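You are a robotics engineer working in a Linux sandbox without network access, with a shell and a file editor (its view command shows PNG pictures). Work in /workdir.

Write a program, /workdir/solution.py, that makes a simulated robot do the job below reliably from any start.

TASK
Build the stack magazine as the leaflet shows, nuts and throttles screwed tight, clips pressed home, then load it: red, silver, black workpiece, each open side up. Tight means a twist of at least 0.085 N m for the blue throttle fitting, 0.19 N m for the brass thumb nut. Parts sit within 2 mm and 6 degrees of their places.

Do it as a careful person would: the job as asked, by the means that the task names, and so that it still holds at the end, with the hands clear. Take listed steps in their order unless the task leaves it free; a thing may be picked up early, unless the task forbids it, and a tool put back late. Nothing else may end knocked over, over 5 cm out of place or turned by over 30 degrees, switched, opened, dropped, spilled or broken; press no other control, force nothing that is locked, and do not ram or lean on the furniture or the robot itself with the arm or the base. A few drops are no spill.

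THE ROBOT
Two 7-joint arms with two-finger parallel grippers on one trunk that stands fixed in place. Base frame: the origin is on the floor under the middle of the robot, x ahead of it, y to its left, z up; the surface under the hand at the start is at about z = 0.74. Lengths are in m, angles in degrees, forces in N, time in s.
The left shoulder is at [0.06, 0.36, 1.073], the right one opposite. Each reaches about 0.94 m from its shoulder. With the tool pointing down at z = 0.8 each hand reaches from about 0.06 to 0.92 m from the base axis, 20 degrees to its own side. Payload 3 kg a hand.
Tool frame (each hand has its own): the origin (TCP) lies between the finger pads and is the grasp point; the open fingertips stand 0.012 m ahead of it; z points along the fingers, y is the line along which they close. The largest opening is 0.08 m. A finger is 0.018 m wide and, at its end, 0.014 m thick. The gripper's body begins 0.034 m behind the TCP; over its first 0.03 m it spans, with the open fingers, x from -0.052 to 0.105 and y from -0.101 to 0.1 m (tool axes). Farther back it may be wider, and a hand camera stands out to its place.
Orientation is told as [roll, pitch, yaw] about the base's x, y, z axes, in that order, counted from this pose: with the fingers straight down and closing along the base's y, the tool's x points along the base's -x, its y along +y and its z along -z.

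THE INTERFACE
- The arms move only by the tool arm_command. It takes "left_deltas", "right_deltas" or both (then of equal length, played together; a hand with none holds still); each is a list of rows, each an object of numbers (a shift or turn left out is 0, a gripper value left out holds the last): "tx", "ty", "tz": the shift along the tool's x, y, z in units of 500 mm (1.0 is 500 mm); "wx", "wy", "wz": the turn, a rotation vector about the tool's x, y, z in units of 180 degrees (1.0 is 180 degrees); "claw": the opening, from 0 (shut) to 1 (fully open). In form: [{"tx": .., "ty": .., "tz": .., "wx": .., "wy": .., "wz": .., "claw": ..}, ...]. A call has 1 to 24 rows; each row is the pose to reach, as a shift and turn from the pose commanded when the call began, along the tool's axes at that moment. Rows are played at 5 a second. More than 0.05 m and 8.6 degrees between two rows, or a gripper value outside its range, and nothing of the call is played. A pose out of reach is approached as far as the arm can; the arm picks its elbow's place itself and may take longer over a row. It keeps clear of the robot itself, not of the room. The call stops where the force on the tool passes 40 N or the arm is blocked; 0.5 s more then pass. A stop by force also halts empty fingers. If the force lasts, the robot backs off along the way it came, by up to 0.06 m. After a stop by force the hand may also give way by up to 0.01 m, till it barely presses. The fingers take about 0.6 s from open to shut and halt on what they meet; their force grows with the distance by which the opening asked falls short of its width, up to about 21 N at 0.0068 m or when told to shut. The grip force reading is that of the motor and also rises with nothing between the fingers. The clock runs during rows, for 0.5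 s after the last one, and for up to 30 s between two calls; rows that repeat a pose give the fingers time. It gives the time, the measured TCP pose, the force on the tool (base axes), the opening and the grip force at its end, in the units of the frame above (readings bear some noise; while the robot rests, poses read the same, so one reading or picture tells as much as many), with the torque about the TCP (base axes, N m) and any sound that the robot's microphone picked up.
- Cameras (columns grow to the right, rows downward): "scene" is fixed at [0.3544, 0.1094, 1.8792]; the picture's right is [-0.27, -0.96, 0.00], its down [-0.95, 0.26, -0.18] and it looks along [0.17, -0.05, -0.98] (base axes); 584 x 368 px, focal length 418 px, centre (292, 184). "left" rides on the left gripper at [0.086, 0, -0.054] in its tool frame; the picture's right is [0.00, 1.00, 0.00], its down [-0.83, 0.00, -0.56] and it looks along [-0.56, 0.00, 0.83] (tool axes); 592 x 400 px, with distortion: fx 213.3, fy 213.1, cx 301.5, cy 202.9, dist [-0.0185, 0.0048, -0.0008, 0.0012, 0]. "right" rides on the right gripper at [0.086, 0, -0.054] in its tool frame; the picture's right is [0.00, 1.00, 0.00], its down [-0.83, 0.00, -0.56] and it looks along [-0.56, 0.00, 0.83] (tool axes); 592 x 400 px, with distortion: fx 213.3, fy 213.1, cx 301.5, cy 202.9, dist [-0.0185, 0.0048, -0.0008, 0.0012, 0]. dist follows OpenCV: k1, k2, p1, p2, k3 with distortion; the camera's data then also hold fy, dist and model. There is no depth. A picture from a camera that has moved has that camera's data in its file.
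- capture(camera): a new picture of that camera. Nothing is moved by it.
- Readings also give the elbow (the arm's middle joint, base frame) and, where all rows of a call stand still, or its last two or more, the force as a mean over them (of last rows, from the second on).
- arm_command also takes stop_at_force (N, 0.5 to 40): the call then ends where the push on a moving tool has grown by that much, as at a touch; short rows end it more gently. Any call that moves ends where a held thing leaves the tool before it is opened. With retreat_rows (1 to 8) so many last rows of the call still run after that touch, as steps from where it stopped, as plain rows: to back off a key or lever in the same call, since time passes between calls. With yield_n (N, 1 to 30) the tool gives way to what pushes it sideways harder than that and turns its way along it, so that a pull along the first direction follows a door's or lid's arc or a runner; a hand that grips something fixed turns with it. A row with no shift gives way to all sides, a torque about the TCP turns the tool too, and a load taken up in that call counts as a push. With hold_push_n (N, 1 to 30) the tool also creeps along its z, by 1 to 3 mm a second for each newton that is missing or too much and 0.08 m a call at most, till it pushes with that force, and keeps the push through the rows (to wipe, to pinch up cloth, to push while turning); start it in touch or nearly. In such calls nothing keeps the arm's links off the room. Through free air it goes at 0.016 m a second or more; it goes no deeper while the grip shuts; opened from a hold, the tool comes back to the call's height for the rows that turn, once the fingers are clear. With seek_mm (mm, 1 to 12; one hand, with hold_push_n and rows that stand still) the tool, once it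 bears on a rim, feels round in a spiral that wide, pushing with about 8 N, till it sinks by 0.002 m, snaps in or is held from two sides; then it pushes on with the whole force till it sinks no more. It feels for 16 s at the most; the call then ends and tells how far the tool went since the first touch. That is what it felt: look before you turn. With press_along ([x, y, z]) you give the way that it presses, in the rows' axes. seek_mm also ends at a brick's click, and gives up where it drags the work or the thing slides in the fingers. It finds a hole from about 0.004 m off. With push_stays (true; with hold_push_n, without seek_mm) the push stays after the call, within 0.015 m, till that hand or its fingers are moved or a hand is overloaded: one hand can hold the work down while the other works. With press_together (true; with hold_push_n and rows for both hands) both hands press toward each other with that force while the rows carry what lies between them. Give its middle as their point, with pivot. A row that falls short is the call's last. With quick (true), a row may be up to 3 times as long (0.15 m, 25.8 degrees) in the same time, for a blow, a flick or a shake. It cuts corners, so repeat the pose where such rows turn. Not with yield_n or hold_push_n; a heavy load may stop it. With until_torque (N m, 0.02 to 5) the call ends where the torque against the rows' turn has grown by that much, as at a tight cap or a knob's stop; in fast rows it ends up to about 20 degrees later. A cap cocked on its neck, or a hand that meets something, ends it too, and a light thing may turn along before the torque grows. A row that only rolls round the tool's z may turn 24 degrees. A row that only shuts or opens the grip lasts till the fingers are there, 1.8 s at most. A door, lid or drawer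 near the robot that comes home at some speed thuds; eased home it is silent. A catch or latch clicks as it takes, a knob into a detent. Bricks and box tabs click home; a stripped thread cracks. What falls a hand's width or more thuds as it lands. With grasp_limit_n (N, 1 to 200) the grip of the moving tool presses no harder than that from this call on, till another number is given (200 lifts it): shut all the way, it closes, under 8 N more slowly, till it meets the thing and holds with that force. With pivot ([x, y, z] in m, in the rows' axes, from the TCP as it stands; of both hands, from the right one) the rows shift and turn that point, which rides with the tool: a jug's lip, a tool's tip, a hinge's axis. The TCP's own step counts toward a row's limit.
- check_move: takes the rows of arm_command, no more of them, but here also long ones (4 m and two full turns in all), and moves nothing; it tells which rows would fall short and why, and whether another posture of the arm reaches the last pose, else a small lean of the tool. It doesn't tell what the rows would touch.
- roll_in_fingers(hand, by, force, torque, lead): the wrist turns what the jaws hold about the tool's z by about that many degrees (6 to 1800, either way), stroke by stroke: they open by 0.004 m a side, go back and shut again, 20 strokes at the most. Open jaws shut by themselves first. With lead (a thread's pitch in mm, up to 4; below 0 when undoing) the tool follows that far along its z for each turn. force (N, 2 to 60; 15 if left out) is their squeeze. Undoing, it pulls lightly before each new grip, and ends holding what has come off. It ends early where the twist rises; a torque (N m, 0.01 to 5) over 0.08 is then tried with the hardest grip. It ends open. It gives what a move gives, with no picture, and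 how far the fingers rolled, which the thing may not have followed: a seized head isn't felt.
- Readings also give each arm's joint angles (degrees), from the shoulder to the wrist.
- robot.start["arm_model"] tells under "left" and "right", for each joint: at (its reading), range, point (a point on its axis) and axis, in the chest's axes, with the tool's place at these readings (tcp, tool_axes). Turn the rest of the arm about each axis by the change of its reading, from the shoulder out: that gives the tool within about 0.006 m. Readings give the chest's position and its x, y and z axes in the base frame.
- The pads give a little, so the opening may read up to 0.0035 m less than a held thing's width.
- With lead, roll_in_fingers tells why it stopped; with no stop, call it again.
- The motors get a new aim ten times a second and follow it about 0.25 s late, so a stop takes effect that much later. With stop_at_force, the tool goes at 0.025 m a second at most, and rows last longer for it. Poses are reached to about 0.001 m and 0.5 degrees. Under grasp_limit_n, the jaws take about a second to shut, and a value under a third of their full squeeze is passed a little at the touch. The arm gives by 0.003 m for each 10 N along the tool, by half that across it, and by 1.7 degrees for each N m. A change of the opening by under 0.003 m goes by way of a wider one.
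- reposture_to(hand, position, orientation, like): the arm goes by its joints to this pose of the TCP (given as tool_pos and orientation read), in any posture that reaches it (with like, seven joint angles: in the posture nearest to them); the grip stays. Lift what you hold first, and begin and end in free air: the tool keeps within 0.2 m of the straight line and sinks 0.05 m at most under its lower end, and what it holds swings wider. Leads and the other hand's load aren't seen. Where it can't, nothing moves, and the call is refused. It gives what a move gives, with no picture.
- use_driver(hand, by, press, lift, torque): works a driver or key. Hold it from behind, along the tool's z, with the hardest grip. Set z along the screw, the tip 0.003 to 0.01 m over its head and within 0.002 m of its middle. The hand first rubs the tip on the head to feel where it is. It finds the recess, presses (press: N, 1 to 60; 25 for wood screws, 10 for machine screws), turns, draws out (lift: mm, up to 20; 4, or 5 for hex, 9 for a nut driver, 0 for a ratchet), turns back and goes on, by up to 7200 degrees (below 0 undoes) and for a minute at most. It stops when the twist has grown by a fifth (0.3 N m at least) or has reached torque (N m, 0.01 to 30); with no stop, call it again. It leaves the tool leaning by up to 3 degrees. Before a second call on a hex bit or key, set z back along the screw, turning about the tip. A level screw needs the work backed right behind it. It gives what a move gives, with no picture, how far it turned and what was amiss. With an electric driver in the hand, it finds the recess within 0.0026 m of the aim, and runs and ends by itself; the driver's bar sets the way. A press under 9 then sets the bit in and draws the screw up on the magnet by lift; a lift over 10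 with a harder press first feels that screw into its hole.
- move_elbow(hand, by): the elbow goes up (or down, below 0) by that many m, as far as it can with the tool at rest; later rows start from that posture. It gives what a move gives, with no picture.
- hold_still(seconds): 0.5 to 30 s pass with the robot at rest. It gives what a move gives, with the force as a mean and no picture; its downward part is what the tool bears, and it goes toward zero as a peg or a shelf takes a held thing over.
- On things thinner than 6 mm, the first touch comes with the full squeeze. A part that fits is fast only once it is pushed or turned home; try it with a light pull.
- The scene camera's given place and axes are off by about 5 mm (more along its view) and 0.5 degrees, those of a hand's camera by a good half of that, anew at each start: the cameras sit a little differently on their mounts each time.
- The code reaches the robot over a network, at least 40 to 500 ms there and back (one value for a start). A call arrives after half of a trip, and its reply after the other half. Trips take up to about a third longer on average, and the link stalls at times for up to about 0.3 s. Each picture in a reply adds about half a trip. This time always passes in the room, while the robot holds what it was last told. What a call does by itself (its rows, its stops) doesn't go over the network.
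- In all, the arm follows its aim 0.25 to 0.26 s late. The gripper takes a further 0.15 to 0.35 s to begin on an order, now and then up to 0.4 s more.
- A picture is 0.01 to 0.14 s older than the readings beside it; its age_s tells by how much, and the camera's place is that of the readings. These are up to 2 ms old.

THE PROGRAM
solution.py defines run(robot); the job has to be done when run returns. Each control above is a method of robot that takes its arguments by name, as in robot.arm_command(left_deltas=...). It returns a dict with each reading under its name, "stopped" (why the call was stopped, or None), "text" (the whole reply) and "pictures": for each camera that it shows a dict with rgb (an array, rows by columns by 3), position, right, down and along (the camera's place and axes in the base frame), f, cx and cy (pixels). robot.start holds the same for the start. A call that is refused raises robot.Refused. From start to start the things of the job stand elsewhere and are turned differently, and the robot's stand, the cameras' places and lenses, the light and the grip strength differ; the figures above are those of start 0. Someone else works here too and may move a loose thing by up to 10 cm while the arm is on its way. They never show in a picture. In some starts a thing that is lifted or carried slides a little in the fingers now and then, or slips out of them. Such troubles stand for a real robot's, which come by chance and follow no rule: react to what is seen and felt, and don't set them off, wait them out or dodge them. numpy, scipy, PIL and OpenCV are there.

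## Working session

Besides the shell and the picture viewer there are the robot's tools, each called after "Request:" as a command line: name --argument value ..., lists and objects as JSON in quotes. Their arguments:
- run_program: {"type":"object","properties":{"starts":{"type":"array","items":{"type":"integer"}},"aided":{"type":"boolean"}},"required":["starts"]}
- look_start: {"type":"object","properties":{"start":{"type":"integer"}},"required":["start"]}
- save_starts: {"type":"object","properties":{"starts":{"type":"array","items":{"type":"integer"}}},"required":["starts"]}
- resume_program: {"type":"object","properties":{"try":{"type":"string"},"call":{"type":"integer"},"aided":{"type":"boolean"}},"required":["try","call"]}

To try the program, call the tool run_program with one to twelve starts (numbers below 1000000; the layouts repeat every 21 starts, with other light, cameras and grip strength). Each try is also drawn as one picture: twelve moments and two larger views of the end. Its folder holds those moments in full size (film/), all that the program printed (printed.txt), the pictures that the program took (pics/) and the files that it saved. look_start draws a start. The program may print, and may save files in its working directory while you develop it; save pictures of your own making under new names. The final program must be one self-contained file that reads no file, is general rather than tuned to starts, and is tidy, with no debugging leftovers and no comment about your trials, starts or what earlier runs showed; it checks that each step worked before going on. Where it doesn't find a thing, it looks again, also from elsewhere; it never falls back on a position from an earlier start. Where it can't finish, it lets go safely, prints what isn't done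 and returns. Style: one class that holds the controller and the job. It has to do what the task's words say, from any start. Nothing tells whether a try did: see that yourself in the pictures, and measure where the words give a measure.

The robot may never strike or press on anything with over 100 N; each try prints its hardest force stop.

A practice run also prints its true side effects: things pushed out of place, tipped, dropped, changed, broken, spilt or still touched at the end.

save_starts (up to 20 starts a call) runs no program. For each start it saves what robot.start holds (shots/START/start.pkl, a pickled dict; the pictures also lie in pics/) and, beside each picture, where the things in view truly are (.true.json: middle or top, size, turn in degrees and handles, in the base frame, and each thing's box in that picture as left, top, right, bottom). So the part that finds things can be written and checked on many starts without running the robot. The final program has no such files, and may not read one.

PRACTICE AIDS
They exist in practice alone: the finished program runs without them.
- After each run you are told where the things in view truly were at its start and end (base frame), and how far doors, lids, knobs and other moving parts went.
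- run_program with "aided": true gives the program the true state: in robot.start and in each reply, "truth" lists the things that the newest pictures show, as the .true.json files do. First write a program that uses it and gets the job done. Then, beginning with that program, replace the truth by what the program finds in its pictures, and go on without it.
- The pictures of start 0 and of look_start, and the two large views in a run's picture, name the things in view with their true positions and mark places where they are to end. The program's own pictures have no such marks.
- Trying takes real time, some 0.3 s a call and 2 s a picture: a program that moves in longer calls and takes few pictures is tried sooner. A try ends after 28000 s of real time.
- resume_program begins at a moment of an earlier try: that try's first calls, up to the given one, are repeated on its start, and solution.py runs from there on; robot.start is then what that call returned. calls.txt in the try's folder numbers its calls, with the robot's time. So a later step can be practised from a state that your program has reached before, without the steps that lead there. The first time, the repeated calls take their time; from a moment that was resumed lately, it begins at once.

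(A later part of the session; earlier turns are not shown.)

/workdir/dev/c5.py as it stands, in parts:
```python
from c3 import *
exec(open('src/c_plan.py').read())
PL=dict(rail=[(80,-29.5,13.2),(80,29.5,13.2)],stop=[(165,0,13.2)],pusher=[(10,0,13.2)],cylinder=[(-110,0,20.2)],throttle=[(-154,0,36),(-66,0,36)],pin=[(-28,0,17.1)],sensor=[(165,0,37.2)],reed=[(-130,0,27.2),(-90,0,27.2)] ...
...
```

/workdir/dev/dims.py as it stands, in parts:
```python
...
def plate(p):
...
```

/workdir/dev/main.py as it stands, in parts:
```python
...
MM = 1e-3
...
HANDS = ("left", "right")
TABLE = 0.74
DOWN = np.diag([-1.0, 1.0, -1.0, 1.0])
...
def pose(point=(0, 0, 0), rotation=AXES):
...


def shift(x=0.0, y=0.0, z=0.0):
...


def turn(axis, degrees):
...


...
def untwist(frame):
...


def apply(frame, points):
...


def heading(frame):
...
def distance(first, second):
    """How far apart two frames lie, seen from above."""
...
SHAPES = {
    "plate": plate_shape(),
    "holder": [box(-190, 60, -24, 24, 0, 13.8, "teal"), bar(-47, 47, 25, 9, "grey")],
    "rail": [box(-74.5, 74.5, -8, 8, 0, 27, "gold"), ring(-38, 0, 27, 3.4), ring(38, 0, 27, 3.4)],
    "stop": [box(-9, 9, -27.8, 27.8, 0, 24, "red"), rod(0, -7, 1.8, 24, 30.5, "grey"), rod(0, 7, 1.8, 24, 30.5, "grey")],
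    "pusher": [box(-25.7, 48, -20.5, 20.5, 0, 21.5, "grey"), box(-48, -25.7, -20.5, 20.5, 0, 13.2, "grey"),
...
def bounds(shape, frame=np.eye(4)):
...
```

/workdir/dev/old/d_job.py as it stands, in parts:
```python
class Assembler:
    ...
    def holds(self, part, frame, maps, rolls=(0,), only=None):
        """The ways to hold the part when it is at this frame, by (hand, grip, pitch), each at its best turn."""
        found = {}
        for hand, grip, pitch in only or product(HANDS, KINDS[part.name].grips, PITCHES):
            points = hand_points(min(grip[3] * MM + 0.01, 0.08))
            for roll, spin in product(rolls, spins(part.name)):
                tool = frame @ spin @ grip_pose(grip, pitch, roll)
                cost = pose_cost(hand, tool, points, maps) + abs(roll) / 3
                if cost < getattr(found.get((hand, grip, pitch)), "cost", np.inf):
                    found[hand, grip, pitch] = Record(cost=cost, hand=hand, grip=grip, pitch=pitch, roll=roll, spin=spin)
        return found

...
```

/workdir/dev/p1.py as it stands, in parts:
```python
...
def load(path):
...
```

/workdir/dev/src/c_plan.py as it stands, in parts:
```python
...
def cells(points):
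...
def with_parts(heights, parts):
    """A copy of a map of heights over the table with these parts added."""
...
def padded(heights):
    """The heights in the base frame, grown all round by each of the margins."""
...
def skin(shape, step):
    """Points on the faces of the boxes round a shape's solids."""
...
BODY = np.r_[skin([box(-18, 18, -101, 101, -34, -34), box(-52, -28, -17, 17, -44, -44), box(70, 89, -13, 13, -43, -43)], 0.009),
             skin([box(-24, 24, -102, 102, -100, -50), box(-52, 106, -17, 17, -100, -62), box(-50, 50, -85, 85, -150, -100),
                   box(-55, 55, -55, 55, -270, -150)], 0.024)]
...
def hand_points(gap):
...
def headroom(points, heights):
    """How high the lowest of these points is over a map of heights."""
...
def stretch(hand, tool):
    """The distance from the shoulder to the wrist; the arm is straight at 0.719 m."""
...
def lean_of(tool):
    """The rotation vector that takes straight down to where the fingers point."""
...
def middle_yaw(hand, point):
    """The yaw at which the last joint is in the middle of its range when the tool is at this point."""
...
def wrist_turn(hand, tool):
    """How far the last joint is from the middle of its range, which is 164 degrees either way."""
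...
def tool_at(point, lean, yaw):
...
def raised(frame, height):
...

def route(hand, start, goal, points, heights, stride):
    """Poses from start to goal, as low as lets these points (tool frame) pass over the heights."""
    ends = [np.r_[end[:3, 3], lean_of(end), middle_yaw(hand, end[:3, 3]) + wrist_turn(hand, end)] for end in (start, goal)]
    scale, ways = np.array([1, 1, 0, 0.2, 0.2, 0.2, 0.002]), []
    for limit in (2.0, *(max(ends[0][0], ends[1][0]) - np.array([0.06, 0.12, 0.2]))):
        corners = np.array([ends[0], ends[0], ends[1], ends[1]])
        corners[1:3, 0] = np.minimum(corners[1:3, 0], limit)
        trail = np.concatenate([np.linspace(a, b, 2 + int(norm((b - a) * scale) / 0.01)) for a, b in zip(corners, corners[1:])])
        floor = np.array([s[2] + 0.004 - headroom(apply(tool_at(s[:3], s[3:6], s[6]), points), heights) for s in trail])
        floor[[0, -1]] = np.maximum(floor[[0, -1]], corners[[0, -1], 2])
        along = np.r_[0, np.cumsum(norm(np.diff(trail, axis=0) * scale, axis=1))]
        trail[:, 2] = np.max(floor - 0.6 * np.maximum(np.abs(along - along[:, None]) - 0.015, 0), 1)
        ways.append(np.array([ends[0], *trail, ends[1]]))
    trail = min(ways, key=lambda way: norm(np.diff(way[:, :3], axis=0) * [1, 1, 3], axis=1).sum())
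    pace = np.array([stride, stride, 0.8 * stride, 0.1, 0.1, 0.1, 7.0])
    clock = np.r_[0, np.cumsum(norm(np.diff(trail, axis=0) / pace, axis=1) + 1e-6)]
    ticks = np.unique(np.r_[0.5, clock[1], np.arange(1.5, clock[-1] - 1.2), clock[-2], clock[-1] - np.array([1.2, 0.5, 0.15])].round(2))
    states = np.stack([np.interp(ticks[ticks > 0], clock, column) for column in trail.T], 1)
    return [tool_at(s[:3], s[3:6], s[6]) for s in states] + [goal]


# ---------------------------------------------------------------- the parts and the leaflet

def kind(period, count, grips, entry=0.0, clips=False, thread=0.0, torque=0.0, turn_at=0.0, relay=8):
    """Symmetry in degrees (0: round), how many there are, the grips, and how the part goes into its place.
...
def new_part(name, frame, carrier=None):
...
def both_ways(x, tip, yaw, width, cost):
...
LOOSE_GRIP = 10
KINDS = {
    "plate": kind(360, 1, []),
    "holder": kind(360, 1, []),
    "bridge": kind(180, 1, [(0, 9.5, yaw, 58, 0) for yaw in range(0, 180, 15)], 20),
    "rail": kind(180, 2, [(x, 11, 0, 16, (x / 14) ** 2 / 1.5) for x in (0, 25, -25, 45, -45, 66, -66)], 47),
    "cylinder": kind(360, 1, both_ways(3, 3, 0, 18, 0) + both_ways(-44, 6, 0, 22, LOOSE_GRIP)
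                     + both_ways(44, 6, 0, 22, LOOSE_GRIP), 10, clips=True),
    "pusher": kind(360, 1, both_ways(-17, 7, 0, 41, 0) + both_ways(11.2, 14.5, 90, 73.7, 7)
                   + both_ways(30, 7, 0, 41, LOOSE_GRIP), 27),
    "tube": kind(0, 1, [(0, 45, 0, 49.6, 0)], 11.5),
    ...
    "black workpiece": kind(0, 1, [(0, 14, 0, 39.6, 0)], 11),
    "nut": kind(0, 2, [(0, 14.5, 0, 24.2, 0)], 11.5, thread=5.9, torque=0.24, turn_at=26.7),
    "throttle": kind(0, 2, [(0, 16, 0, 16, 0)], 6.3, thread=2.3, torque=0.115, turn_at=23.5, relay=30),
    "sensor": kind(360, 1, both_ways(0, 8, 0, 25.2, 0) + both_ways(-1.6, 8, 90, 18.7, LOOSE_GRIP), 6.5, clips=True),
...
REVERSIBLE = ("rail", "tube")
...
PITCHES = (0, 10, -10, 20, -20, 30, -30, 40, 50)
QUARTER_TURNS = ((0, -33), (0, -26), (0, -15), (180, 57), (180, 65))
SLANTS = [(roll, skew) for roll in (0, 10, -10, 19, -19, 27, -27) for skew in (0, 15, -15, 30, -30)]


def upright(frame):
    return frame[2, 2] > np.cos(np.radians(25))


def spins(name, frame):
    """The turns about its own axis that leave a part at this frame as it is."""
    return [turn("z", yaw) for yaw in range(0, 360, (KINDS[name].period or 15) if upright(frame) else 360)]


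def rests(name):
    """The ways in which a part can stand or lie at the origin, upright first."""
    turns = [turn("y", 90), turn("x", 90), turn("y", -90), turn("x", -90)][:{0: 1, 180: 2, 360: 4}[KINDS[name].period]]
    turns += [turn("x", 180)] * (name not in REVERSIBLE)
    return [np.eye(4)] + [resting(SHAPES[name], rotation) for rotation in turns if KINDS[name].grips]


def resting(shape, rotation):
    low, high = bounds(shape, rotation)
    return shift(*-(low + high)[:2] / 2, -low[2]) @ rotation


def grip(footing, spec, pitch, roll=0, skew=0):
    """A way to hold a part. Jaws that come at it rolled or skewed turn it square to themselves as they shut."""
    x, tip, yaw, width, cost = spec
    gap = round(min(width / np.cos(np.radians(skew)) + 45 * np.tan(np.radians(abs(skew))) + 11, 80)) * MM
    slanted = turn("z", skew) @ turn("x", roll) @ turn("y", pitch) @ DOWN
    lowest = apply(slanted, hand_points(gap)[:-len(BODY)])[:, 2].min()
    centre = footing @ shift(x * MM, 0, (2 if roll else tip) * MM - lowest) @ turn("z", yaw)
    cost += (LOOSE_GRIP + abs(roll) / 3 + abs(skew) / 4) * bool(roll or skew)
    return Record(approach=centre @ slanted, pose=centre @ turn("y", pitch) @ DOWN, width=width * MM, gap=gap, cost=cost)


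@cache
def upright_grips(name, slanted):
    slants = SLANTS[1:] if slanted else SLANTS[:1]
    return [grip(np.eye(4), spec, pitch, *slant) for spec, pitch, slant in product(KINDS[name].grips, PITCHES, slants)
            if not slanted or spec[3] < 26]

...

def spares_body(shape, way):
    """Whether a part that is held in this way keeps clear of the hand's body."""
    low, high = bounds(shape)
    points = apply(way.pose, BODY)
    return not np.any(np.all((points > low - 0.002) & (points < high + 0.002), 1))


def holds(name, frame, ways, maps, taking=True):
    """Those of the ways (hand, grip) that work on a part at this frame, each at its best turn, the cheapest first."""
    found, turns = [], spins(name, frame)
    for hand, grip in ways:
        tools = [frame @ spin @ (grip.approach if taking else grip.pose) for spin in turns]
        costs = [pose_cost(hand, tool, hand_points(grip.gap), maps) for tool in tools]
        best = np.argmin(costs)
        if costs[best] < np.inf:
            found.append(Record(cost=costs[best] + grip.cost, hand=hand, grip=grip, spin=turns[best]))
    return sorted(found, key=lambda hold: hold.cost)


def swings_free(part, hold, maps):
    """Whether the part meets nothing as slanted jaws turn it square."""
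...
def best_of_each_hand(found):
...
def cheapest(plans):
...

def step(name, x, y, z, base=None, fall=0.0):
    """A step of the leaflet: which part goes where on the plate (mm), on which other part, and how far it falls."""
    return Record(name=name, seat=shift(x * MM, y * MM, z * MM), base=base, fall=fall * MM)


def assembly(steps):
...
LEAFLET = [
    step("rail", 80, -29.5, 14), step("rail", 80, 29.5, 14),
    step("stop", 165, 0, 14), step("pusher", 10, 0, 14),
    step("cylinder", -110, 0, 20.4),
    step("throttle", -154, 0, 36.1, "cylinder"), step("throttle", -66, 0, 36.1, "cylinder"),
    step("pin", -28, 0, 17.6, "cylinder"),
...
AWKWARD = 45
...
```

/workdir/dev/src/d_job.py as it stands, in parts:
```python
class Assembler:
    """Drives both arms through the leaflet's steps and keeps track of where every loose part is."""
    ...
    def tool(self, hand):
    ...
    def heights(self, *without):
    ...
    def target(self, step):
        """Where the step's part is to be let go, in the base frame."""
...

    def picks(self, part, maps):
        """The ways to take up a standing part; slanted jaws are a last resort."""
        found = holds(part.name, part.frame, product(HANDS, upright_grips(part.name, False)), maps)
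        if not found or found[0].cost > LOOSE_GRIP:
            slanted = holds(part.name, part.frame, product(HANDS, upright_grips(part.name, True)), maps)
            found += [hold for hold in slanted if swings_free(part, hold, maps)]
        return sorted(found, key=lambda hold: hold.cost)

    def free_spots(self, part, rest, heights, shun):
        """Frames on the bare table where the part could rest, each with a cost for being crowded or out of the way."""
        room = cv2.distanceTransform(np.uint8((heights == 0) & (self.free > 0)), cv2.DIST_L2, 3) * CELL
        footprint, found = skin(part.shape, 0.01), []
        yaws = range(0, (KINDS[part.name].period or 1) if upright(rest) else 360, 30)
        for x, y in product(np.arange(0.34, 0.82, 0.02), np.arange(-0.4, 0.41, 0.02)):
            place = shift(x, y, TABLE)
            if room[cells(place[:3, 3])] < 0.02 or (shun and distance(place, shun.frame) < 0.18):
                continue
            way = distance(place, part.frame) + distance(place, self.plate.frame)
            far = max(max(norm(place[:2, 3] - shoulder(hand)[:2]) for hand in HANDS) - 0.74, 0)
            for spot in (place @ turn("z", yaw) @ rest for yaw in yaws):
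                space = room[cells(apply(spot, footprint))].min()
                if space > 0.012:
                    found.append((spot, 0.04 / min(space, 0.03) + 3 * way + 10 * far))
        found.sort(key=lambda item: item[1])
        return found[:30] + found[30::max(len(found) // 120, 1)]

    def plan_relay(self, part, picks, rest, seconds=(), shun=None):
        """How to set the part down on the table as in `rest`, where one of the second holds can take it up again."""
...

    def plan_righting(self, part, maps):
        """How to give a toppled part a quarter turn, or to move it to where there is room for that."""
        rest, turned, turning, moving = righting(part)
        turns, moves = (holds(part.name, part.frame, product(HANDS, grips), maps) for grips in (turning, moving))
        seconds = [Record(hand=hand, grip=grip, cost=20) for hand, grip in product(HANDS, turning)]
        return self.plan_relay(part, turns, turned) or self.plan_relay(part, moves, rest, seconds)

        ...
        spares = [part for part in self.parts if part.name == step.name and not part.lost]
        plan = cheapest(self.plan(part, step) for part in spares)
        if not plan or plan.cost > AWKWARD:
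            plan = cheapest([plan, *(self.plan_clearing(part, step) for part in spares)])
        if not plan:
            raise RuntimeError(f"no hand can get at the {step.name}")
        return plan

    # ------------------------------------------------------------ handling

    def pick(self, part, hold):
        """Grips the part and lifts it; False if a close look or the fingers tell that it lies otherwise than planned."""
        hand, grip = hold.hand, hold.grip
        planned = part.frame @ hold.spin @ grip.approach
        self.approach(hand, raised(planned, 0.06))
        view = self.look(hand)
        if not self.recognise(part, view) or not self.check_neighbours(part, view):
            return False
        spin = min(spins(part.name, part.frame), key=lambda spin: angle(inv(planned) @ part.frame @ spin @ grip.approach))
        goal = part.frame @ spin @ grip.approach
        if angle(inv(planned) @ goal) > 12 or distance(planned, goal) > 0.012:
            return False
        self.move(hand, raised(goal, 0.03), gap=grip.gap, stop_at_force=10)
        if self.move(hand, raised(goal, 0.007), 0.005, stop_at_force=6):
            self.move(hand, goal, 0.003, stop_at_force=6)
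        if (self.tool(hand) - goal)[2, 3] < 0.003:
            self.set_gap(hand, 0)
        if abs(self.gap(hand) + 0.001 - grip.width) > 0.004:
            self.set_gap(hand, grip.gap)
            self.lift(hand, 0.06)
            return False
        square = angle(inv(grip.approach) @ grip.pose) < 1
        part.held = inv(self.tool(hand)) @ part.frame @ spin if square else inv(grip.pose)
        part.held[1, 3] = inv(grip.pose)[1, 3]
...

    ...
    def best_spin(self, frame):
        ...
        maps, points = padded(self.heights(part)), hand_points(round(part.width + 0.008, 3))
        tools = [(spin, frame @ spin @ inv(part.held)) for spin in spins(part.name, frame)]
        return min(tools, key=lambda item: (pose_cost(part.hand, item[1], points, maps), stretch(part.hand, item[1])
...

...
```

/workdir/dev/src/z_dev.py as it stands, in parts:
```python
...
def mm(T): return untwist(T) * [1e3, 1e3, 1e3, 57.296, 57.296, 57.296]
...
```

```bash
cd /workdir/dev; mkdir -p old/v5; cp src/*.py old/v5/; python - <<'E'
s=open('src/c_plan.py').read()
def rep(a,b,cnt=1):
    global s
    assert s.count(a)>=1,a
    s=s.replace(a,b) if cnt==0 else s.replace(a,b,cnt)
i,j=s.index('def route('),s.index('# ---------------------------------------------------------------- the parts')
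s=s[:i]+'''def detours(ends):
    """The corners of several ways between two states of the hand: straight, bowed to a side, or drawn back."""
    along = (ends[1] - ends[0])[:2]
    across = np.array([-along[1], along[0]]) / (norm(along) + 1e-9)
    for bow, back in [(bow, 0) for bow in (0, 0.05, -0.05, 0.1, -0.1)] + [(0, back) for back in (0.06, 0.12, 0.2)]:
        corners = ends[0] + np.outer((0, 0, 1, 1) if back else (0, 0.3, 0.7, 1), ends[1] - ends[0])
        lowest, highest = np.minimum(ends[:, :2].min(0), (0.6, -0.25)), np.maximum(ends[:, :2].max(0), (0.7, 0.25))
        highest[0] = max(highest[0] - back, lowest[0])
        corners[1:3, :2] = np.clip(corners[1:3, :2] + bow * across, lowest, highest)
        yield corners


def route(hand, start, goal, points, heights, stride):
    """Poses from start to goal, on the shortest and lowest way that lets these points (tool frame) pass over the heights."""
    ends = np.array([np.r_[end[:3, 3], lean_of(end), middle_yaw(hand, end[:3, 3]) + wrist_turn(hand, end)]
                     for end in (start, goal)])
    scale, ways = np.array([1, 1, 0, 0.2, 0.2, 0.2, 0.002]), []
    for corners in detours(ends):
        trail = np.concatenate([np.linspace(a, b, 2 + int(norm((b - a) * scale) / 0.01)) for a, b in zip(corners, corners[1:])])
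        tools = [tool_at(s[:3], s[3:6], s[6]) for s in trail]
        floor = np.array([tool[2, 3] + 0.004 - headroom(apply(tool, points), heights) for tool in tools])
        floor[[0, -1]] = np.maximum(floor[[0, -1]], ends[:, 2])
        along = np.r_[0, np.cumsum(norm(np.diff(trail, axis=0) * scale, axis=1))]
        trail[:, 2] = np.max(floor - 0.03 / stride * np.maximum(np.abs(along - along[:, None]) - 0.015, 0), 1)
        trail = np.array([ends[0], *trail, ends[1]])
        effort = norm(np.diff(trail[:, :3], axis=0) * [1, 1, 2], axis=1) @ (trail[1:, 2] - TABLE)
        ways.append((effort + 5 * max(max(stretch(hand, tool) for tool in tools) - 0.71, 0), trail))
    trail = min(ways, key=lambda way: way[0])[1]
    pace = np.array([stride, stride, 0.8 * stride, 0.1, 0.1, 0.1, 7.0])
    clock = np.r_[0, np.cumsum(norm(np.diff(trail, axis=0) / pace, axis=1) + 1e-6)]
    ticks = np.unique(np.r_[0.5, clock[1], np.arange(1.5, clock[-1] - 1.2), clock[-2], clock[-1] - np.array([1.2, 0.5, 0.15])].round(2))
    states = np.stack([np.interp(ticks[ticks > 0], clock, column) for column in trail.T], 1)
    return [tool_at(s[:3], s[3:6], s[6]) for s in states] + [goal]


'''+s[j:]
rep('''    "rail": kind(180, 2, [(x, 11, 0, 16, (x / 14) ** 2 / 1.5) for x in (0, 25, -25, 45, -45, 66, -66)], 47),''',
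'''    "rail": kind(180, 2, [(x, tip, 0, 16, x ** 2 / 300 + cost) for x in (0, 25, -25, 45, -45, 66, -66)
                          for tip, cost in ((11, 0), (18, LOOSE_GRIP))], 47),''')
rep('''both_ways(3, 3, 0, 18, 0) + both_ways(-44, 6, 0, 22, LOOSE_GRIP)
                     + both_ways(44, 6, 0, 22, LOOSE_GRIP), 10, clips=True),''','''both_ways(3, 3, 0, 18, 0) + [spec for x, tip in product((-44, 44), (6, 15.5))
                                                           for spec in both_ways(x, tip, 0, 22, LOOSE_GRIP + tip / 2)], 10, clips=True),''')
rep('''+ both_ways(30, 7, 0, 41, LOOSE_GRIP), 27),''','''+ both_ways(30, 7, 0, 41, LOOSE_GRIP) + both_ways(0, 15.5, 0, 41, 2 * LOOSE_GRIP), 27),''')
rep('torque=0.24','torque=0.21'); rep('torque=0.115','torque=0.11')
i,j=s.index('SLANTS = '),s.index('def spares_body')
s=s[:i]+'''SLANTS = [(roll, skew) for roll in (0, 10, -10, 19, -19, 27, -27) for skew in (0, 15, -15, 30, -30)]


def upright(frame):
    return frame[2, 2] > 0.71


@cache
def spins(name):
    """The turns about its own axis that leave a part as it is."""
    return [turn("z", yaw) for yaw in range(0, 360, KINDS[name].period or 15)]


@cache
def rests(name):
    """The ways in which a part can stand or lie at the origin, upright first."""
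    turns = [turn("y", 90), turn("x", 90), turn("y", -90), turn("x", -90)][:{0: 1, 180: 2, 360: 4}[KINDS[name].period]]
    turns += [turn("x", 180)] * (name not in REVERSIBLE)
    return [np.eye(4)] + [resting(SHAPES[name], rotation) for rotation in turns if KINDS[name].grips]


def rest_of(name, frame):
    """Which of its rests is the nearest to how a part lies at this frame."""
    return int(np.argmax([max(rest[2, :3] @ (frame @ spin)[2, :3] for spin in spins(name)) for rest in rests(name)]))


def resting(shape, rotation):
    low, high = bounds(shape, rotation)
    return shift(*-(low + high)[:2] / 2, -low[2]) @ rotation


def size(name, rest):
    """A part's length, width and height in mm."""
    low, high = bounds(SHAPES[name], rest)
    return (high - low) / MM


def grip(rest, spec, pitch, roll=0, skew=0):
    """A way to hold a part that rests so. Jaws that come rolled or skewed turn it square to themselves as they shut."""
    x, tip, yaw, width, cost = spec
    gap = width / np.cos(np.radians(skew)) + 45 * np.tan(np.radians(abs(skew))) + abs(roll) / 4 + 11
    gap = round(min(gap, 80)) * MM
    slanted = turn("z", skew) @ shift(y=-roll / 8 * MM) @ turn("x", roll) @ turn("y", pitch) @ DOWN
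    lowest = apply(slanted, hand_points(gap)[:-len(BODY)])[:, 2].min()
    centre = shift(x * MM, 0, (2 if roll else tip) * MM - lowest) @ turn("z", yaw)
    tips = apply(centre @ slanted, np.array([[0, -width / 2, 12], [0, width / 2, 12]]) * MM)[:, 2].max() / MM
    cost += (LOOSE_GRIP + abs(roll) / 3 + abs(skew) / 4) * bool(roll or skew)
    return Record(approach=inv(rest) @ centre @ slanted, pose=inv(rest) @ centre @ turn("y", pitch) @ DOWN,
                  width=width * MM, gap=gap, cost=cost, tips=tips)


def toppled_specs(name, rest):
    """Where the jaws can take a part that lies in this rest: across it either way, and off its middle if it is long."""
    length, width, height = size(name, rest)
    tip = max(min(height / 2 - 5, 40), height - 25, 1.5)
    places = {spec[0] + rest[0, 3] / MM for spec in KINDS[name].grips} if length > 90 else {0}
    specs = [spec for x in places for spec in both_ways(x, tip, 0, width, LOOSE_GRIP + x ** 2 / 300)]
    return [spec for spec in specs + both_ways(0, tip, 90, length, LOOSE_GRIP + 3) if spec[3] < 72]


@cache
def grips(name, index, slanted=False):
    """The square or the slanted grips on a part that is in its rest of this index."""
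    rest = rests(name)[index]
    specs = toppled_specs(name, rest) if index else KINDS[name].grips
    if slanted:
        specs = {(spec[0], spec[2]): spec for spec in reversed(specs) if spec[3] < 42}.values()
    found = [grip(rest, spec, pitch, *slant) for spec, pitch, slant in product(specs, PITCHES, SLANTS[1:] if slanted else SLANTS[:1])]
    return [way for way in found if not slanted or way.tips < size(name, rest)[2] - 3.5]


@cache
def quarter_turn(name, index):
    """How a toppled part rests after a quarter turn toward upright, and the grips that can give it that turn."""
    for axis in (2, 0, 1):
        rising = rests(name)[index][:3, axis]
        rest = resting(SHAPES[name], turn("z", 180 - np.degrees(np.arctan2(rising[1], rising[0]))) @ rests(name)[index])
        length, width, height = size(name, rest)
        if abs(rising[2]) < 0.5 and width < 70:
            break
    x = 0 if length > 90 else min(max(4.5, length / 4 - 4) - length / 2, 0)
    turning = [grip(rest, (x, max(height / 2 - 10, 1.5), yaw, width, 0), pitch) for yaw, pitch in QUARTER_TURNS]
    turned = resting(SHAPES[name], pose(rotation=np.rint((turn("y", 90) @ rest)[:3, :3])))
    return turned, [way for way in turning if spares_body(SHAPES[name], way)]


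'''+s[j:]
rep('found, turns = [], spins(name, frame)','found, turns = [], spins(name)')
open('src/c_plan.py','w').write(s)

s=open('src/d_job.py').read()
i,j=s.index('    def picks(self'),s.index('    def free_spots')
s=s[:i]+'''    def picks(self, part, maps):
        """The ways to take a part up as it lies; slanted jaws are a last resort."""
        index = rest_of(part.name, part.frame)
        found = holds(part.name, part.frame, product(HANDS, grips(part.name, index)), maps)
        if not found or found[0].cost > found[0].grip.cost + LOOSE_GRIP:
            slanted = holds(part.name, part.frame, product(HANDS, grips(part.name, index, True)), maps)
            found += [hold for hold in slanted if swings_free(part, hold, maps)]
        return sorted(found, key=lambda hold: hold.cost)

    def places(self, step, maps, ways=None):
        """The ways to hold the step's part at its place, by default those with a firm grip."""
        ways = [way for way in grips(step.name, 0) if way.cost < LOOSE_GRIP] if ways is None else ways
        return holds(step.name, self.target(step), product(HANDS, ways), maps)

'''+s[j:]
i,j=s.index('    def plan_righting'),s.index('    # ------------------------------------------------------------ handling')
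s=s[:i]+'''    def plan_aside(self, part, shun):
        """How to move a part as it lies to a free spot, away from another one."""
        rest = rests(part.name)[rest_of(part.name, part.frame)]
        return self.plan_relay(part, self.picks(part, padded(self.heights(part))), rest, shun=shun)

    def plan_righting(self, part, step, maps):
        """How to give a toppled part a quarter turn, or to move it to where there is room for that."""
        index = rest_of(part.name, part.frame)
        turned, turning = quarter_turn(part.name, index)
        turns = holds(part.name, part.frame, product(HANDS, turning), maps)
        places = self.places(step, maps, turning) if upright(turned) and not KINDS[part.name].period else []
        seconds = [Record(hand=hand, grip=way, cost=20) for hand, way in product(HANDS, turning)]
        return (direct_plan(part, turns, places) or self.plan_relay(part, turns, turned)
                or self.plan_relay(part, self.picks(part, maps), rests(part.name)[index], seconds))

    def plan(self, part, step, *without):
        """How to take the part up: for its place in one go, or else for a free spot where it can be gripped anew."""
        maps = padded(self.heights(part, *without))
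        if rest_of(part.name, part.frame):
            return self.plan_righting(part, step, maps)
        picks, places = self.picks(part, maps), self.places(step, maps)
        for place in places:
            place.cost *= 2
        direct = direct_plan(part, picks, places)
        if not places or (direct and direct.cost < picks[0].cost + places[0].cost + KINDS[part.name].relay + 2):
            return direct
        return cheapest([direct, self.plan_relay(part, picks, np.eye(4), best_of_each_hand(places))])

    def plan_clearing(self, part, step):
        """How to take a loose part out of the way that keeps the hand from this one or from its place."""
        def apart(other):
            return min(distance(other.frame, part.frame), distance(other.frame, self.target(step)) + 0.05)

        near = [other for other in self.loose() if other is not part and not other.carrier and apart(other) < 0.22]
        plans = []
        for other in sorted(near, key=apart)[:4]:
            after = self.plan(part, step, other)
            plan = after and self.plan_aside(other, part)
            if plan:
                plan.cost += after.cost
                plans.append(plan)
        return cheapest(plans)

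    def loose(self):
        return [part for part in self.parts if KINDS[part.name].grips and not part.lost]

    def lies_on_plate(self, part):
        points = apply(inv(self.plate.frame) @ part.frame, skin(part.shape, 0.01))
        return np.any(np.all(np.abs(points[:, :2]) < (0.176, 0.044), 1))

    def next_move(self, step):
        """The best way to get on with the step; what has fallen on the plate comes first."""
        plan = cheapest(self.plan(part, step) if part.name == step.name else self.plan_aside(part, self.plate)
                        for part in self.loose() if self.lies_on_plate(part))
        if plan:
            return plan
        spares = [part for part in self.loose() if part.name == step.name]
        plan = cheapest(self.plan(part, step) for part in spares)
        if not plan or (plan.cost > AWKWARD and upright(plan.part.frame)):
            plan = cheapest([plan, *(self.plan_clearing(part, step) for part in spares)])
        if not plan:
            raise RuntimeError(f"no hand can get at the {step.name}")
        return plan

'''+s[j:]
rep('spins(part.name, part.frame)','spins(part.name)'); rep('spins(part.name, frame)','spins(part.name)')
open('src/d_job.py','w').write(s)
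s=open('src/c_plan.py').read()
rep('''def step(name, x''','''def direct_plan(part, picks, places):
    """The cheapest way to take a part up in a grip that will also do at its place."""
    return cheapest(Record(cost=pick.cost + place.cost, part=part, hold=pick, spot=None)
                    for pick, place in product(picks, places) if pick.hand == place.hand and pick.grip is place.grip)


def step(name, x''')
open('src/c_plan.py','w').write(s)
E
cat > c9.py <<'E'
"""planner dry run: c9.py plain K.. | c9.py drop SEED N"""
from p1 import *
import glob,copy
S={}
for f in sorted(glob.glob('../runs/0[12]*_start*/ck_32.pkz')): S[int(f.split('start')[1].split('/')[0])%21]=f[8:]
def world(k):
    if k in S: return load(S[k])
    parts,H,free=pickle.load(open(f'map{k}.pkl','rb'))
    A=Assembler(Record(start={})); A.parts=[new_part(p.kind,p.frame) for p in parts]; A.furniture=H; A.free=free; A.plate=A.parts[0]
    for p in A.parts:
        if p.name=='reed': p.carrier=[q for q in A.parts if q.name=='holder'][0]
    return A
def desc(pl):
    g=pl.hold.grip; rel=untwist(inv(g.pose)@g.approach); T=pl.part.frame@pl.hold.spin@g.pose
    return f'{pl.hold.hand[0]}{np.degrees(norm(lean_of(T))):.0f}'+(f'x{g.pose[0,3]*1e3:.0f}' if abs(g.pose[0,3])>.02 else '')+(f'S{np.degrees(norm(rel[3:])):.0f}' if norm(rel[3:])>.01 else '')+f'({pl.cost:.0f})'
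def dostep(A,st):
    o='';n=0
    if not A.places(st,padded(with_parts(A.furniture,[A.plate]))): A.plate.frame=shift(-.025)@A.plate.frame; o+='DRAW '
    for _ in range(7):
        try: pl=A.next_move(st)
        except RuntimeError: o+='NONE'; pl=Record(part=[p for p in A.parts if p.name==st.name][0]); break
        o+=(pl.part.name if pl.part.name!=st.name else '')+desc(pl)
        if pl.spot is None: break
        pl.part.frame=pl.spot; pl.part.carrier=None; o+=f'>{rest_of(pl.part.name,pl.spot) or ""} '
    else: o+='LOOP'
    finish(A,st,pl.part); return o
def finish(A,st,part):
    A.parts=[p for p in A.parts if p is not part]; A.done.append(st); A.plate.shape=assembly([d for d in A.done if not d.fall])
if __name__=='__main__':
  if sys.argv[1]=='plain':
    for k in map(int,sys.argv[2:]):
        A=world(k); t0=time.time(); out=[st.name[:4]+':'+dostep(A,st) for st in LEAFLET]
        print(k,round(time.time()-t0),' '.join(o for o in out if '>' in o or 'NONE' in o or 'DRAW' in o or 'S' in o),flush=True)
  else:
    for seed in range(int(sys.argv[2]),int(sys.argv[3])):
        R=np.random.default_rng(seed); k=R.integers(20); A=world(k); i=R.integers(18)
        if k==15: A.plate.frame=shift(-.025)@A.plate.frame
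        for st in LEAFLET[:i]: finish(A,st,[p for p in A.parts if p.name==st.name][0])
        st=LEAFLET[i]; part=[p for p in A.parts if p.name==st.name][-1]
        A.parts=[p for p in A.parts if p is part or p.name!=st.name]
        H=A.heights(part); home=part.frame; idx=R.integers(len(rests(st.name)))
        if st.name in('rail','cylinder','pusher','bridge') and size(st.name,rests(st.name)[idx])[2]>45: idx=0
        for _ in range(200):
            a=R.uniform(0,1)**2; xy=home[:2,3]*(1-a)+a*A.target(st)[:2,3]+R.normal(0,.02,2)
            F=shift(*xy,TABLE)@turn('z',heading(home)+R.normal(0,25) if size(st.name,np.eye(4))[0]>90 else R.uniform(0,360))@rests(st.name)[idx]
            P=apply(F,skin(part.shape,.004)); h=H[cells(P)]
            if h.max()==0 and A.free[cells(P)].all(): break
            if h.max()<.015 and (h>0).mean()>.6: F=raised(F,h.max()); break
        part.frame=F; part.carrier=None; t0=time.time(); o=dostep(A,st)
        print(seed,'L',k,st.name,'rest',idx,np.round(F[:3,3]*1e3),o,f'{time.time()-t0:.0f}s',flush=True)
E
export OMP_NUM_THREADS=1 OPENBLAS_NUM_THREADS=1; (python c9.py plain 0 1 2 3 4 5 6 7 8 9 > o1 2>&1 &); python c9.py plain 10 11 12 13 14 15 16 17 18 19 > o2 2>&1; sleep 20; cat o1 o2
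```

```text
0 7 rail:l0S19(34)> r0(3)
1 5 
2 13 rail:l50x45S24(60)> r0(2)
3 26 rail:l0(16)> r0(4) rail:l20(63)> r20x-45(45) sens:l0(15)> r10(5)
4 6 rail:l0S19(38)> r10(6) sens:l0(15)> r10(4)
5 6 push:l0(20)> l0(8) sens:l10(27)> r10(5)
6 6 push:l30(35)> r0(9)
7 6 stop:l40(30)> l0(5) cyli:l30(18)> r0(2) sens:r0(14)> l10(4)
8 9 rail:l0(16)> r0(4) stop:l0(17)> r0(6) sens:l0(15)> r10(4) brid:tuber10(51)> r50(39)> l10(5)
10 7 cyli:l20(17)> r0(2)
11 6 push:l0(21)> l0(9)
12 6 rail:l10x-45(28)> l10(8)
13 6 
14 7 sens:l0(15)> r10(4)
15 7 rail:DRAW l10x-25(27)> r0(3) stop:l0(16)> r0(5) cyli:l0(13)> l0(2) sens:l0(15)> r10(4)
16 5 rail:l20x-25(21)> r0(2) stop:l0(17)> r0(5)
17 7 rail:l10x-25(26)> r0(3) stop:tuber0(18)> r0(6)
18 6 rail:l10x-25S27(40)> r0(2) stop:l0(17)> r0(5)
19 12 rail:l10x-45S27(55)> r10(5) cyli:l0(13)> l0(2) sens:l0(15)> r10(4)
```

```bash
cd /workdir/dev; export OMP_NUM_THREADS=1 OPENBLAS_NUM_THREADS=1; (timeout 550 python c9.py drop 0 100 > o1 2>&1 &); timeout 550 python c9.py drop 100 200 > o2 2>&1; sleep 10; cat o1 o2 | wc -l; cat o1 o2 | grep -E 'NONE|LOOP|Error' | cut -c1-200; cat o1 o2 | grep -v 'rest 0' | grep -vE 'NONE|LOOP' | head -30 | cut -c1-160
```

```text
75
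1 L 9 reed rest 3 [670.  54. 776.] l0(46)>3 l0(41)>3 l0(41)>3 l0(41)>3 l0(41)>3 l0(41)>3 l0(41)>3 LOOP 9s
4 L 14 silver workpiece rest 2 [ 575. -311.  765.] r33(22)>1 l0(42)>1 l0(41)>1 l0(41)>1 l0(41)>1 l0(41)>1 l0(41)>1 LOOP 43s
6 L 8 reed rest 2 [700.   6. 765.] NONE 1s
9 L 8 red workpiece rest 2 [ 643. -306.  765.] r26(23)>1 l0(41)>1 r0(41)>1 r0(41)>1 r0(41)>1 r0(41)>1 r0(41)>1 LOOP 37s
11 L 2 stop rest 3 [552.  99. 770.] r0(42)>3 r0(41)>3 r0(41)>3 r0(41)>3 r0(41)>3 r0(41)>3 r0(41)>3 LOOP 8s
13 L 17 red workpiece rest 2 [ 632. -276.  765.] r26(22)>1 l0(42)>1 r0(42)>1 r0(42)>1 r0(42)>1 r0(42)>1 r0(42)>1 LOOP 44s
15 L 18 nut rest 2 [590. -59. 761.] l0(41)>2 l0(41)>2 l0(41)>2 l0(41)>2 l0(41)>2 l0(41)>2 l0(41)>2 LOOP 80s
16 L 10 reed rest 3 [470. -67. 763.] l0(43)>3 r0(41)>3 r0(41)>3 r0(41)>3 r0(41)>3 r0(41)>3 r0(41)>3 LOOP 10s
19 L 11 pin rest 1 [ 395. -129.  747.] l0(76)>1 r0(75)>1 l0(73)>1 l0(73)>1 l0(73)>1 l0(73)>1 l0(73)>1 LOOP 48s
24 L 7 throttle rest 2 [439.  86. 775.] l0(67)>2 l0(63)>2 l0(63)>2 l0(63)>2 l0(63)>2 l0(63)>2 l0(63)>2 LOOP 101s
25 L 10 stop rest 3 [566. 247. 770.] l0(42)>3 l0(41)>3 l0(41)>3 l0(41)>3 l0(41)>3 l0(41)>3 l0(41)>3 LOOP 14s
26 L 17 sensor rest 3 [632. 217. 751.] l0(42)>3 r0(41)>3 r0(41)>3 r0(41)>3 r0(41)>3 r0(41)>3 r0(41)>3 LOOP 7s
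31 L 10 silver workpiece rest 1 [463. -34. 760.] r0(42)>1 r0(41)>1 r0(41)>1 r0(41)>1 r0(41)>1 r0(41)>1 r0(41)>1 LOOP 64s
32 L 17 stop rest 3 [507.   3. 770.] l0(42)>3 l0(42)>3 l0(42)>3 l0(42)>3 l0(42)>3 l0(42)>3 l0(42)>3 LOOP 14s
101 L 6 silver workpiece rest 2 [ 697. -296.  765.] r33(23)>1 r0(42)>1 r0(41)>1 l0(41)>1 l0(41)>1 l0(41)>1 l0(41)>1 LOOP 44s
104 L 14 red workpiece rest 1 [ 517. -246.  760.] r15(42)>1 r0(41)>1 r0(41)>1 r0(41)>1 r0(41)>1 r0(41)>1 r0(41)>1 LOOP 42s
105 L 5 bridge rest 3 [ 760. -220.  760.] tuber0(36)> r33(26)>2 r0(20)>2 r0(20)>2 r0(20)>2 r0(20)>2 r0(20)>2 LOOP 6s
107 L 2 bridge rest 3 [ 849. -364.  760.] r33(23)>2 l0(20)>2 l0(20)>2 l0(20)>2 l0(20)>2 l0(20)>2 l0(20)>2 LOOP 4s
108 L 0 red workpiece rest 2 [ 505. -218.  765.] r33(21)>1 l0(41)>1 l0(41)>1 l0(41)>1 l0(41)>1 l0(41)>1 l0(41)>1 LOOP 38s
109 L 11 reed rest 1 [429. 188. 746.] l0(45)>1 l10(43)>1 l0(41)>1 l0(41)>1 l0(41)>1 l0(41)>1 l0(41)>1 LOOP 7s
112 L 3 stop rest 3 [649. 128. 770.] l0(42)>3 r0(41)>3 r0(41)>3 r0(41)>3 r0(41)>3 r0(41)>3 r0(41)>3 LOOP 11s
114 L 3 nut rest 2 [536. -24. 761.] l0(42)>2 l0(41)>2 l0(41)>2 l0(41)>2 l0(41)>2 l0(41)>2 l0(41)>2 LOOP 75s
119 L 8 black workpiece rest 1 [ 732. -280.  760.] r0(42)>1 r0(41)>1 r0(41)>1 r0(41)>1 r0(41)>1 r0(41)>1 r0(41)>1 LOOP 50s
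130 L 14 sensor rest 2 [549. 294. 753.] l0(42)>2 l0(41)>2 l0(41)>2 l0(41)>2 l0(42)>2 r0(41)>2 r0(41)>2 LOOP 11s
134 L 15 black workpiece rest 1 [ 567. -308.  760.] r0(42)>1 r0(41)>1 r0(41)>1 r0(41)>1 r0(41)>1 r0(41)>1 r0(41)>1 LOOP 73s
135 L 9 reed rest 3 [676. 104. 776.] NONE 2s
138 L 12 reed rest 2 [684.  59. 752.] l0(49)>2 l0(44)>2 r0(41)>2 r0(41)>2 r0(41)>2 r0(41)>2 r0(41)>2 LOOP 11s
139 L 8 pin rest 2 [511. -71. 771.] l0(73)>2 l0(73)>2 l0(73)>2 l0(73)>2 l0(73)>2 l0(73)>2 l0(73)>2 LOOP 98s
12 L 12 cylinder rest 5 [629. 424. 762.] l33(22)>3 l57x22(24)> l0(7) 1s
14 L 3 tube rest 1 [ 701. -168.  765.] r33(12) 0s
22 L 15 throttle rest 1 [443.  81. 748.] r26(17) 0s
23 L 0 nut rest 1 [ 448. -139.  752.] r15(17) 0s
30 L 2 cylinder rest 4 [512. 229. 751.] l33(24)>3 l57x22(21)> r0(5) 1s
33 L 17 pin rest 1 [682. -21. 747.] r0(74)>1 r33(57)> l10(10) 13s
102 L 8 stop rest 2 [652. -27. 768.] l33(27)> r10(8) 0s
106 L 10 black workpiece rest 1 [ 430. -273.  760.] r57(22)> l0(8) 1s
110 L 11 silver workpiece rest 1 [440. -22. 760.] r15(44)>1 r0(41)>1 l57(22)> r0(8) 15s
111 L 9 stop rest 2 [518. 132. 768.] r33(22)> r10(13) 1s
113 L 5 rail rest 2 [884. 318. 748.] l33(23)>1 l0x-62(47)>1 l57(22)> r0(2) 2s
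118 L 7 silver workpiece rest 1 [ 284. -298.  760.] r57(21)> l0(8) 2s
123 L 0 nut rest 1 [ 506. -121.  752.] r5(45)>1 r33(15) 8s
124 L 17 tube rest 1 [ 771. -322.  765.] r33(12) 0s
136 L 19 stop rest 2 [559. 106. 768.] l33(25)> r0(5) 0s
```

```bash
cd /workdir/dev; cat > p5.py <<'E'
from off import *
for name in KINDS:
    if not KINDS[name].grips or 'silver' in name or 'black' in name: continue
    for i in range(1,len(rests(name))):
        turned,T=quarter_turn(name,i); o=[]
        for g in T:
            r=[]
            for F in (rests(name)[i],turned):
                tool=F@g.pose; P=apply(tool,hand_points(g.gap)); n=len(BODY)
                r.append(f'{np.degrees(norm(lean_of(tool))):.0f}:{P[:-n,2].min()*1e3:.0f},{P[-n:,2].min()*1e3:.0f}')
            o.append('>'.join(r))
        print(name[:6],i,'->',rest_of(name,turned),size(name,rests(name)[i]).round(),' '.join(o))
E
python p5.py
```

```text
bridge 1 -> 2 [ 20.  78. 102.] 57:41,35>33:48,50 65:41,26>25:48,64
bridge 2 -> 1 [102.  20.  78.] 
bridge 3 -> 2 [102.  78.  20.] 33:2,4>57:48,43 26:2,16>64:49,35 15:1,34>75:51,24 57:1,-4>33:48,50 65:1,-14>25:48,64
rail 1 -> 0 [ 27.  16. 149.] 57:64,59>33:8,10 65:64,49>25:8,24
rail 2 -> 1 [149.  27.  16.] 33:2,4>57:60,55 26:2,16>64:61,47 15:1,34>75:63,36
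cylind 1 -> 0 [ 22.  22. 145.] 57:63,57>33:3,5 65:63,47>25:3,19
cylind 2 -> 3 [145.  22.  22.] 33:2,4>57:58,53 26:2,16>64:59,45 15:2,34>75:61,34
cylind 3 -> 0 [ 22.  22. 145.] 57:62,57>33:3,5 65:62,47>25:3,19
cylind 4 -> 3 [145.  22.  22.] 33:2,4>57:58,53 26:2,16>64:59,45 15:2,34>75:61,34
cylind 5 -> 3 [145.  22.  22.] 33:2,4>57:58,53 26:2,16>64:59,45 15:1,34>75:61,34
pusher 1 -> 0 [22. 41. 96.] 57:38,32>33:2,5 65:38,23>25:2,18
pusher 2 -> 3 [96. 22. 41.] 33:11,13>57:34,28 26:11,25>64:35,21 15:11,43>75:36,9
pusher 3 -> 0 [22. 41. 96.] 57:38,32>33:2,5 65:38,23>25:2,18
pusher 4 -> 3 [96. 22. 41.] 33:11,13>57:34,28 26:11,25>64:35,21 15:11,43>75:36,9
pusher 5 -> 3 [96. 41. 22.] 33:2,4>57:34,28 26:2,16>64:35,21 15:1,34>75:36,9
tube 1 -> 0 [70. 50. 50.] 33:15,17>57:42,37 26:15,29>64:43,29 15:15,47>75:45,18 57:15,9>33:42,44 65:15,-1>25:42,58
red wo 1 -> 0 [25. 40. 40.] 33:10,12>57:6,1 26:10,24>64:7,-7 15:10,42>75:9,-18 57:10,4>33:6,8 65:10,-6>25:6,22
red wo 2 -> 1 [40. 40. 25.] 33:3,5>57:20,14 26:3,17>64:20,6 15:3,35>75:22,-5 57:3,-3>33:19,21 65:3,-13>25:19,35
stop 1 -> 0 [30. 56. 18.] 33:2,4>57:12,6 26:2,16>64:13,-1 15:2,34>75:14,-13 57:2,-4>33:11,14 65:1,-14>25:11,27
stop 2 -> 0 [18. 31. 56.] 33:18,20>57:12,6 26:18,32>64:13,-1 15:18,50>75:14,-13 57:18,12>33:11,14 65:18,2>25:11,27
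stop 3 -> 1 [18. 56. 31.] 33:5,8>57:-1,-6 26:5,20>64:0,-14 15:5,38>75:2,-25 57:5,-0>33:-1,1 65:5,-10>25:-1,15
nut 1 -> 0 [21. 24. 24.] 33:2,5>57:2,-3 26:2,16>64:3,-11 15:2,35>75:5,-22 57:2,-3>33:2,4 65:2,-13>25:2,18
nut 2 -> 1 [24. 24. 21.] 33:2,4>57:6,0 26:2,16>64:6,-8 15:1,34>75:8,-19 57:1,-4>33:5,7 65:1,-14>25:5,21
thrott 1 -> 0 [35. 16. 16.] 33:2,4>57:16,11 26:2,16>64:17,3 15:1,34>75:18,-9 57:1,-4>33:15,18 65:1,-14>25:16,32
thrott 2 -> 1 [16. 16. 35.] 33:8,10>57:-3,-8 26:8,22>64:-2,-16 15:8,40>75:-0,-27 57:8,2>33:-3,-1 65:7,-8>25:-3,13
sensor 1 -> 0 [24. 25. 19.] 33:2,4>57:6,0 26:2,16>64:7,-7 15:1,34>75:8,-19 57:2,-4>33:5,8 65:1,-14>25:5,21
sensor 2 -> 0 [19. 25. 25.] 33:3,5>57:6,0 26:3,17>64:7,-7 15:3,35>75:8,-19 57:3,-3>33:5,8 65:3,-13>25:5,21
sensor 3 -> 0 [24. 25. 19.] 33:2,4>57:6,0 26:2,16>64:7,-7 15:1,34>75:8,-19 57:1,-4>33:5,8 65:1,-14>25:5,21
sensor 4 -> 0 [19. 25. 25.] 33:3,5>57:6,0 26:3,17>64:7,-7 15:3,35>75:8,-19 57:3,-3>33:5,8 65:3,-13>25:5,21
sensor 5 -> 3 [19. 25. 24.] 33:2,5>57:0,-5 26:2,17>64:1,-13 15:2,35>75:2,-25 57:2,-3>33:-1,2 65:2,-13>25:-0,16
pin 1 -> 0 [31. 14. 14.] 33:1,4>57:12,7 26:1,16>64:13,-1 15:1,34>75:15,-12 57:1,-4>33:12,14 65:1,-14>25:12,28
pin 2 -> 1 [14. 14. 31.] 33:6,8>57:-5,-11 26:6,20>64:-4,-18 15:6,38>75:-3,-30 57:6,-0>33:-6,-3 65:6,-10>25:-6,10
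reed 1 -> 0 [23. 24. 11.] 33:2,4>57:4,-1 26:2,16>64:5,-9 15:1,34>75:7,-20 57:1,-4>33:3,6 65:1,-14>25:4,20
reed 2 -> 0 [11. 23. 24.] 33:2,4>57:4,-1 26:2,16>64:5,-9 15:2,34>75:7,-20 57:2,-4>33:3,6 65:2,-13>25:4,20
reed 3 -> 1 [11. 24. 23.] 33:2,4>57:-7,-13 26:2,16>64:-7,-21 15:1,34>75:-5,-32 57:1,-4>33:-8,-6 65:1,-14>25:-8,8
```

```bash
cd /workdir/dev; wc -l src/*.py
```

```text
  246 src/a_geom.py
  269 src/b_see.py
  397 src/c_plan.py
  658 src/d_job.py
  121 src/z_dev.py
 1691 total
```

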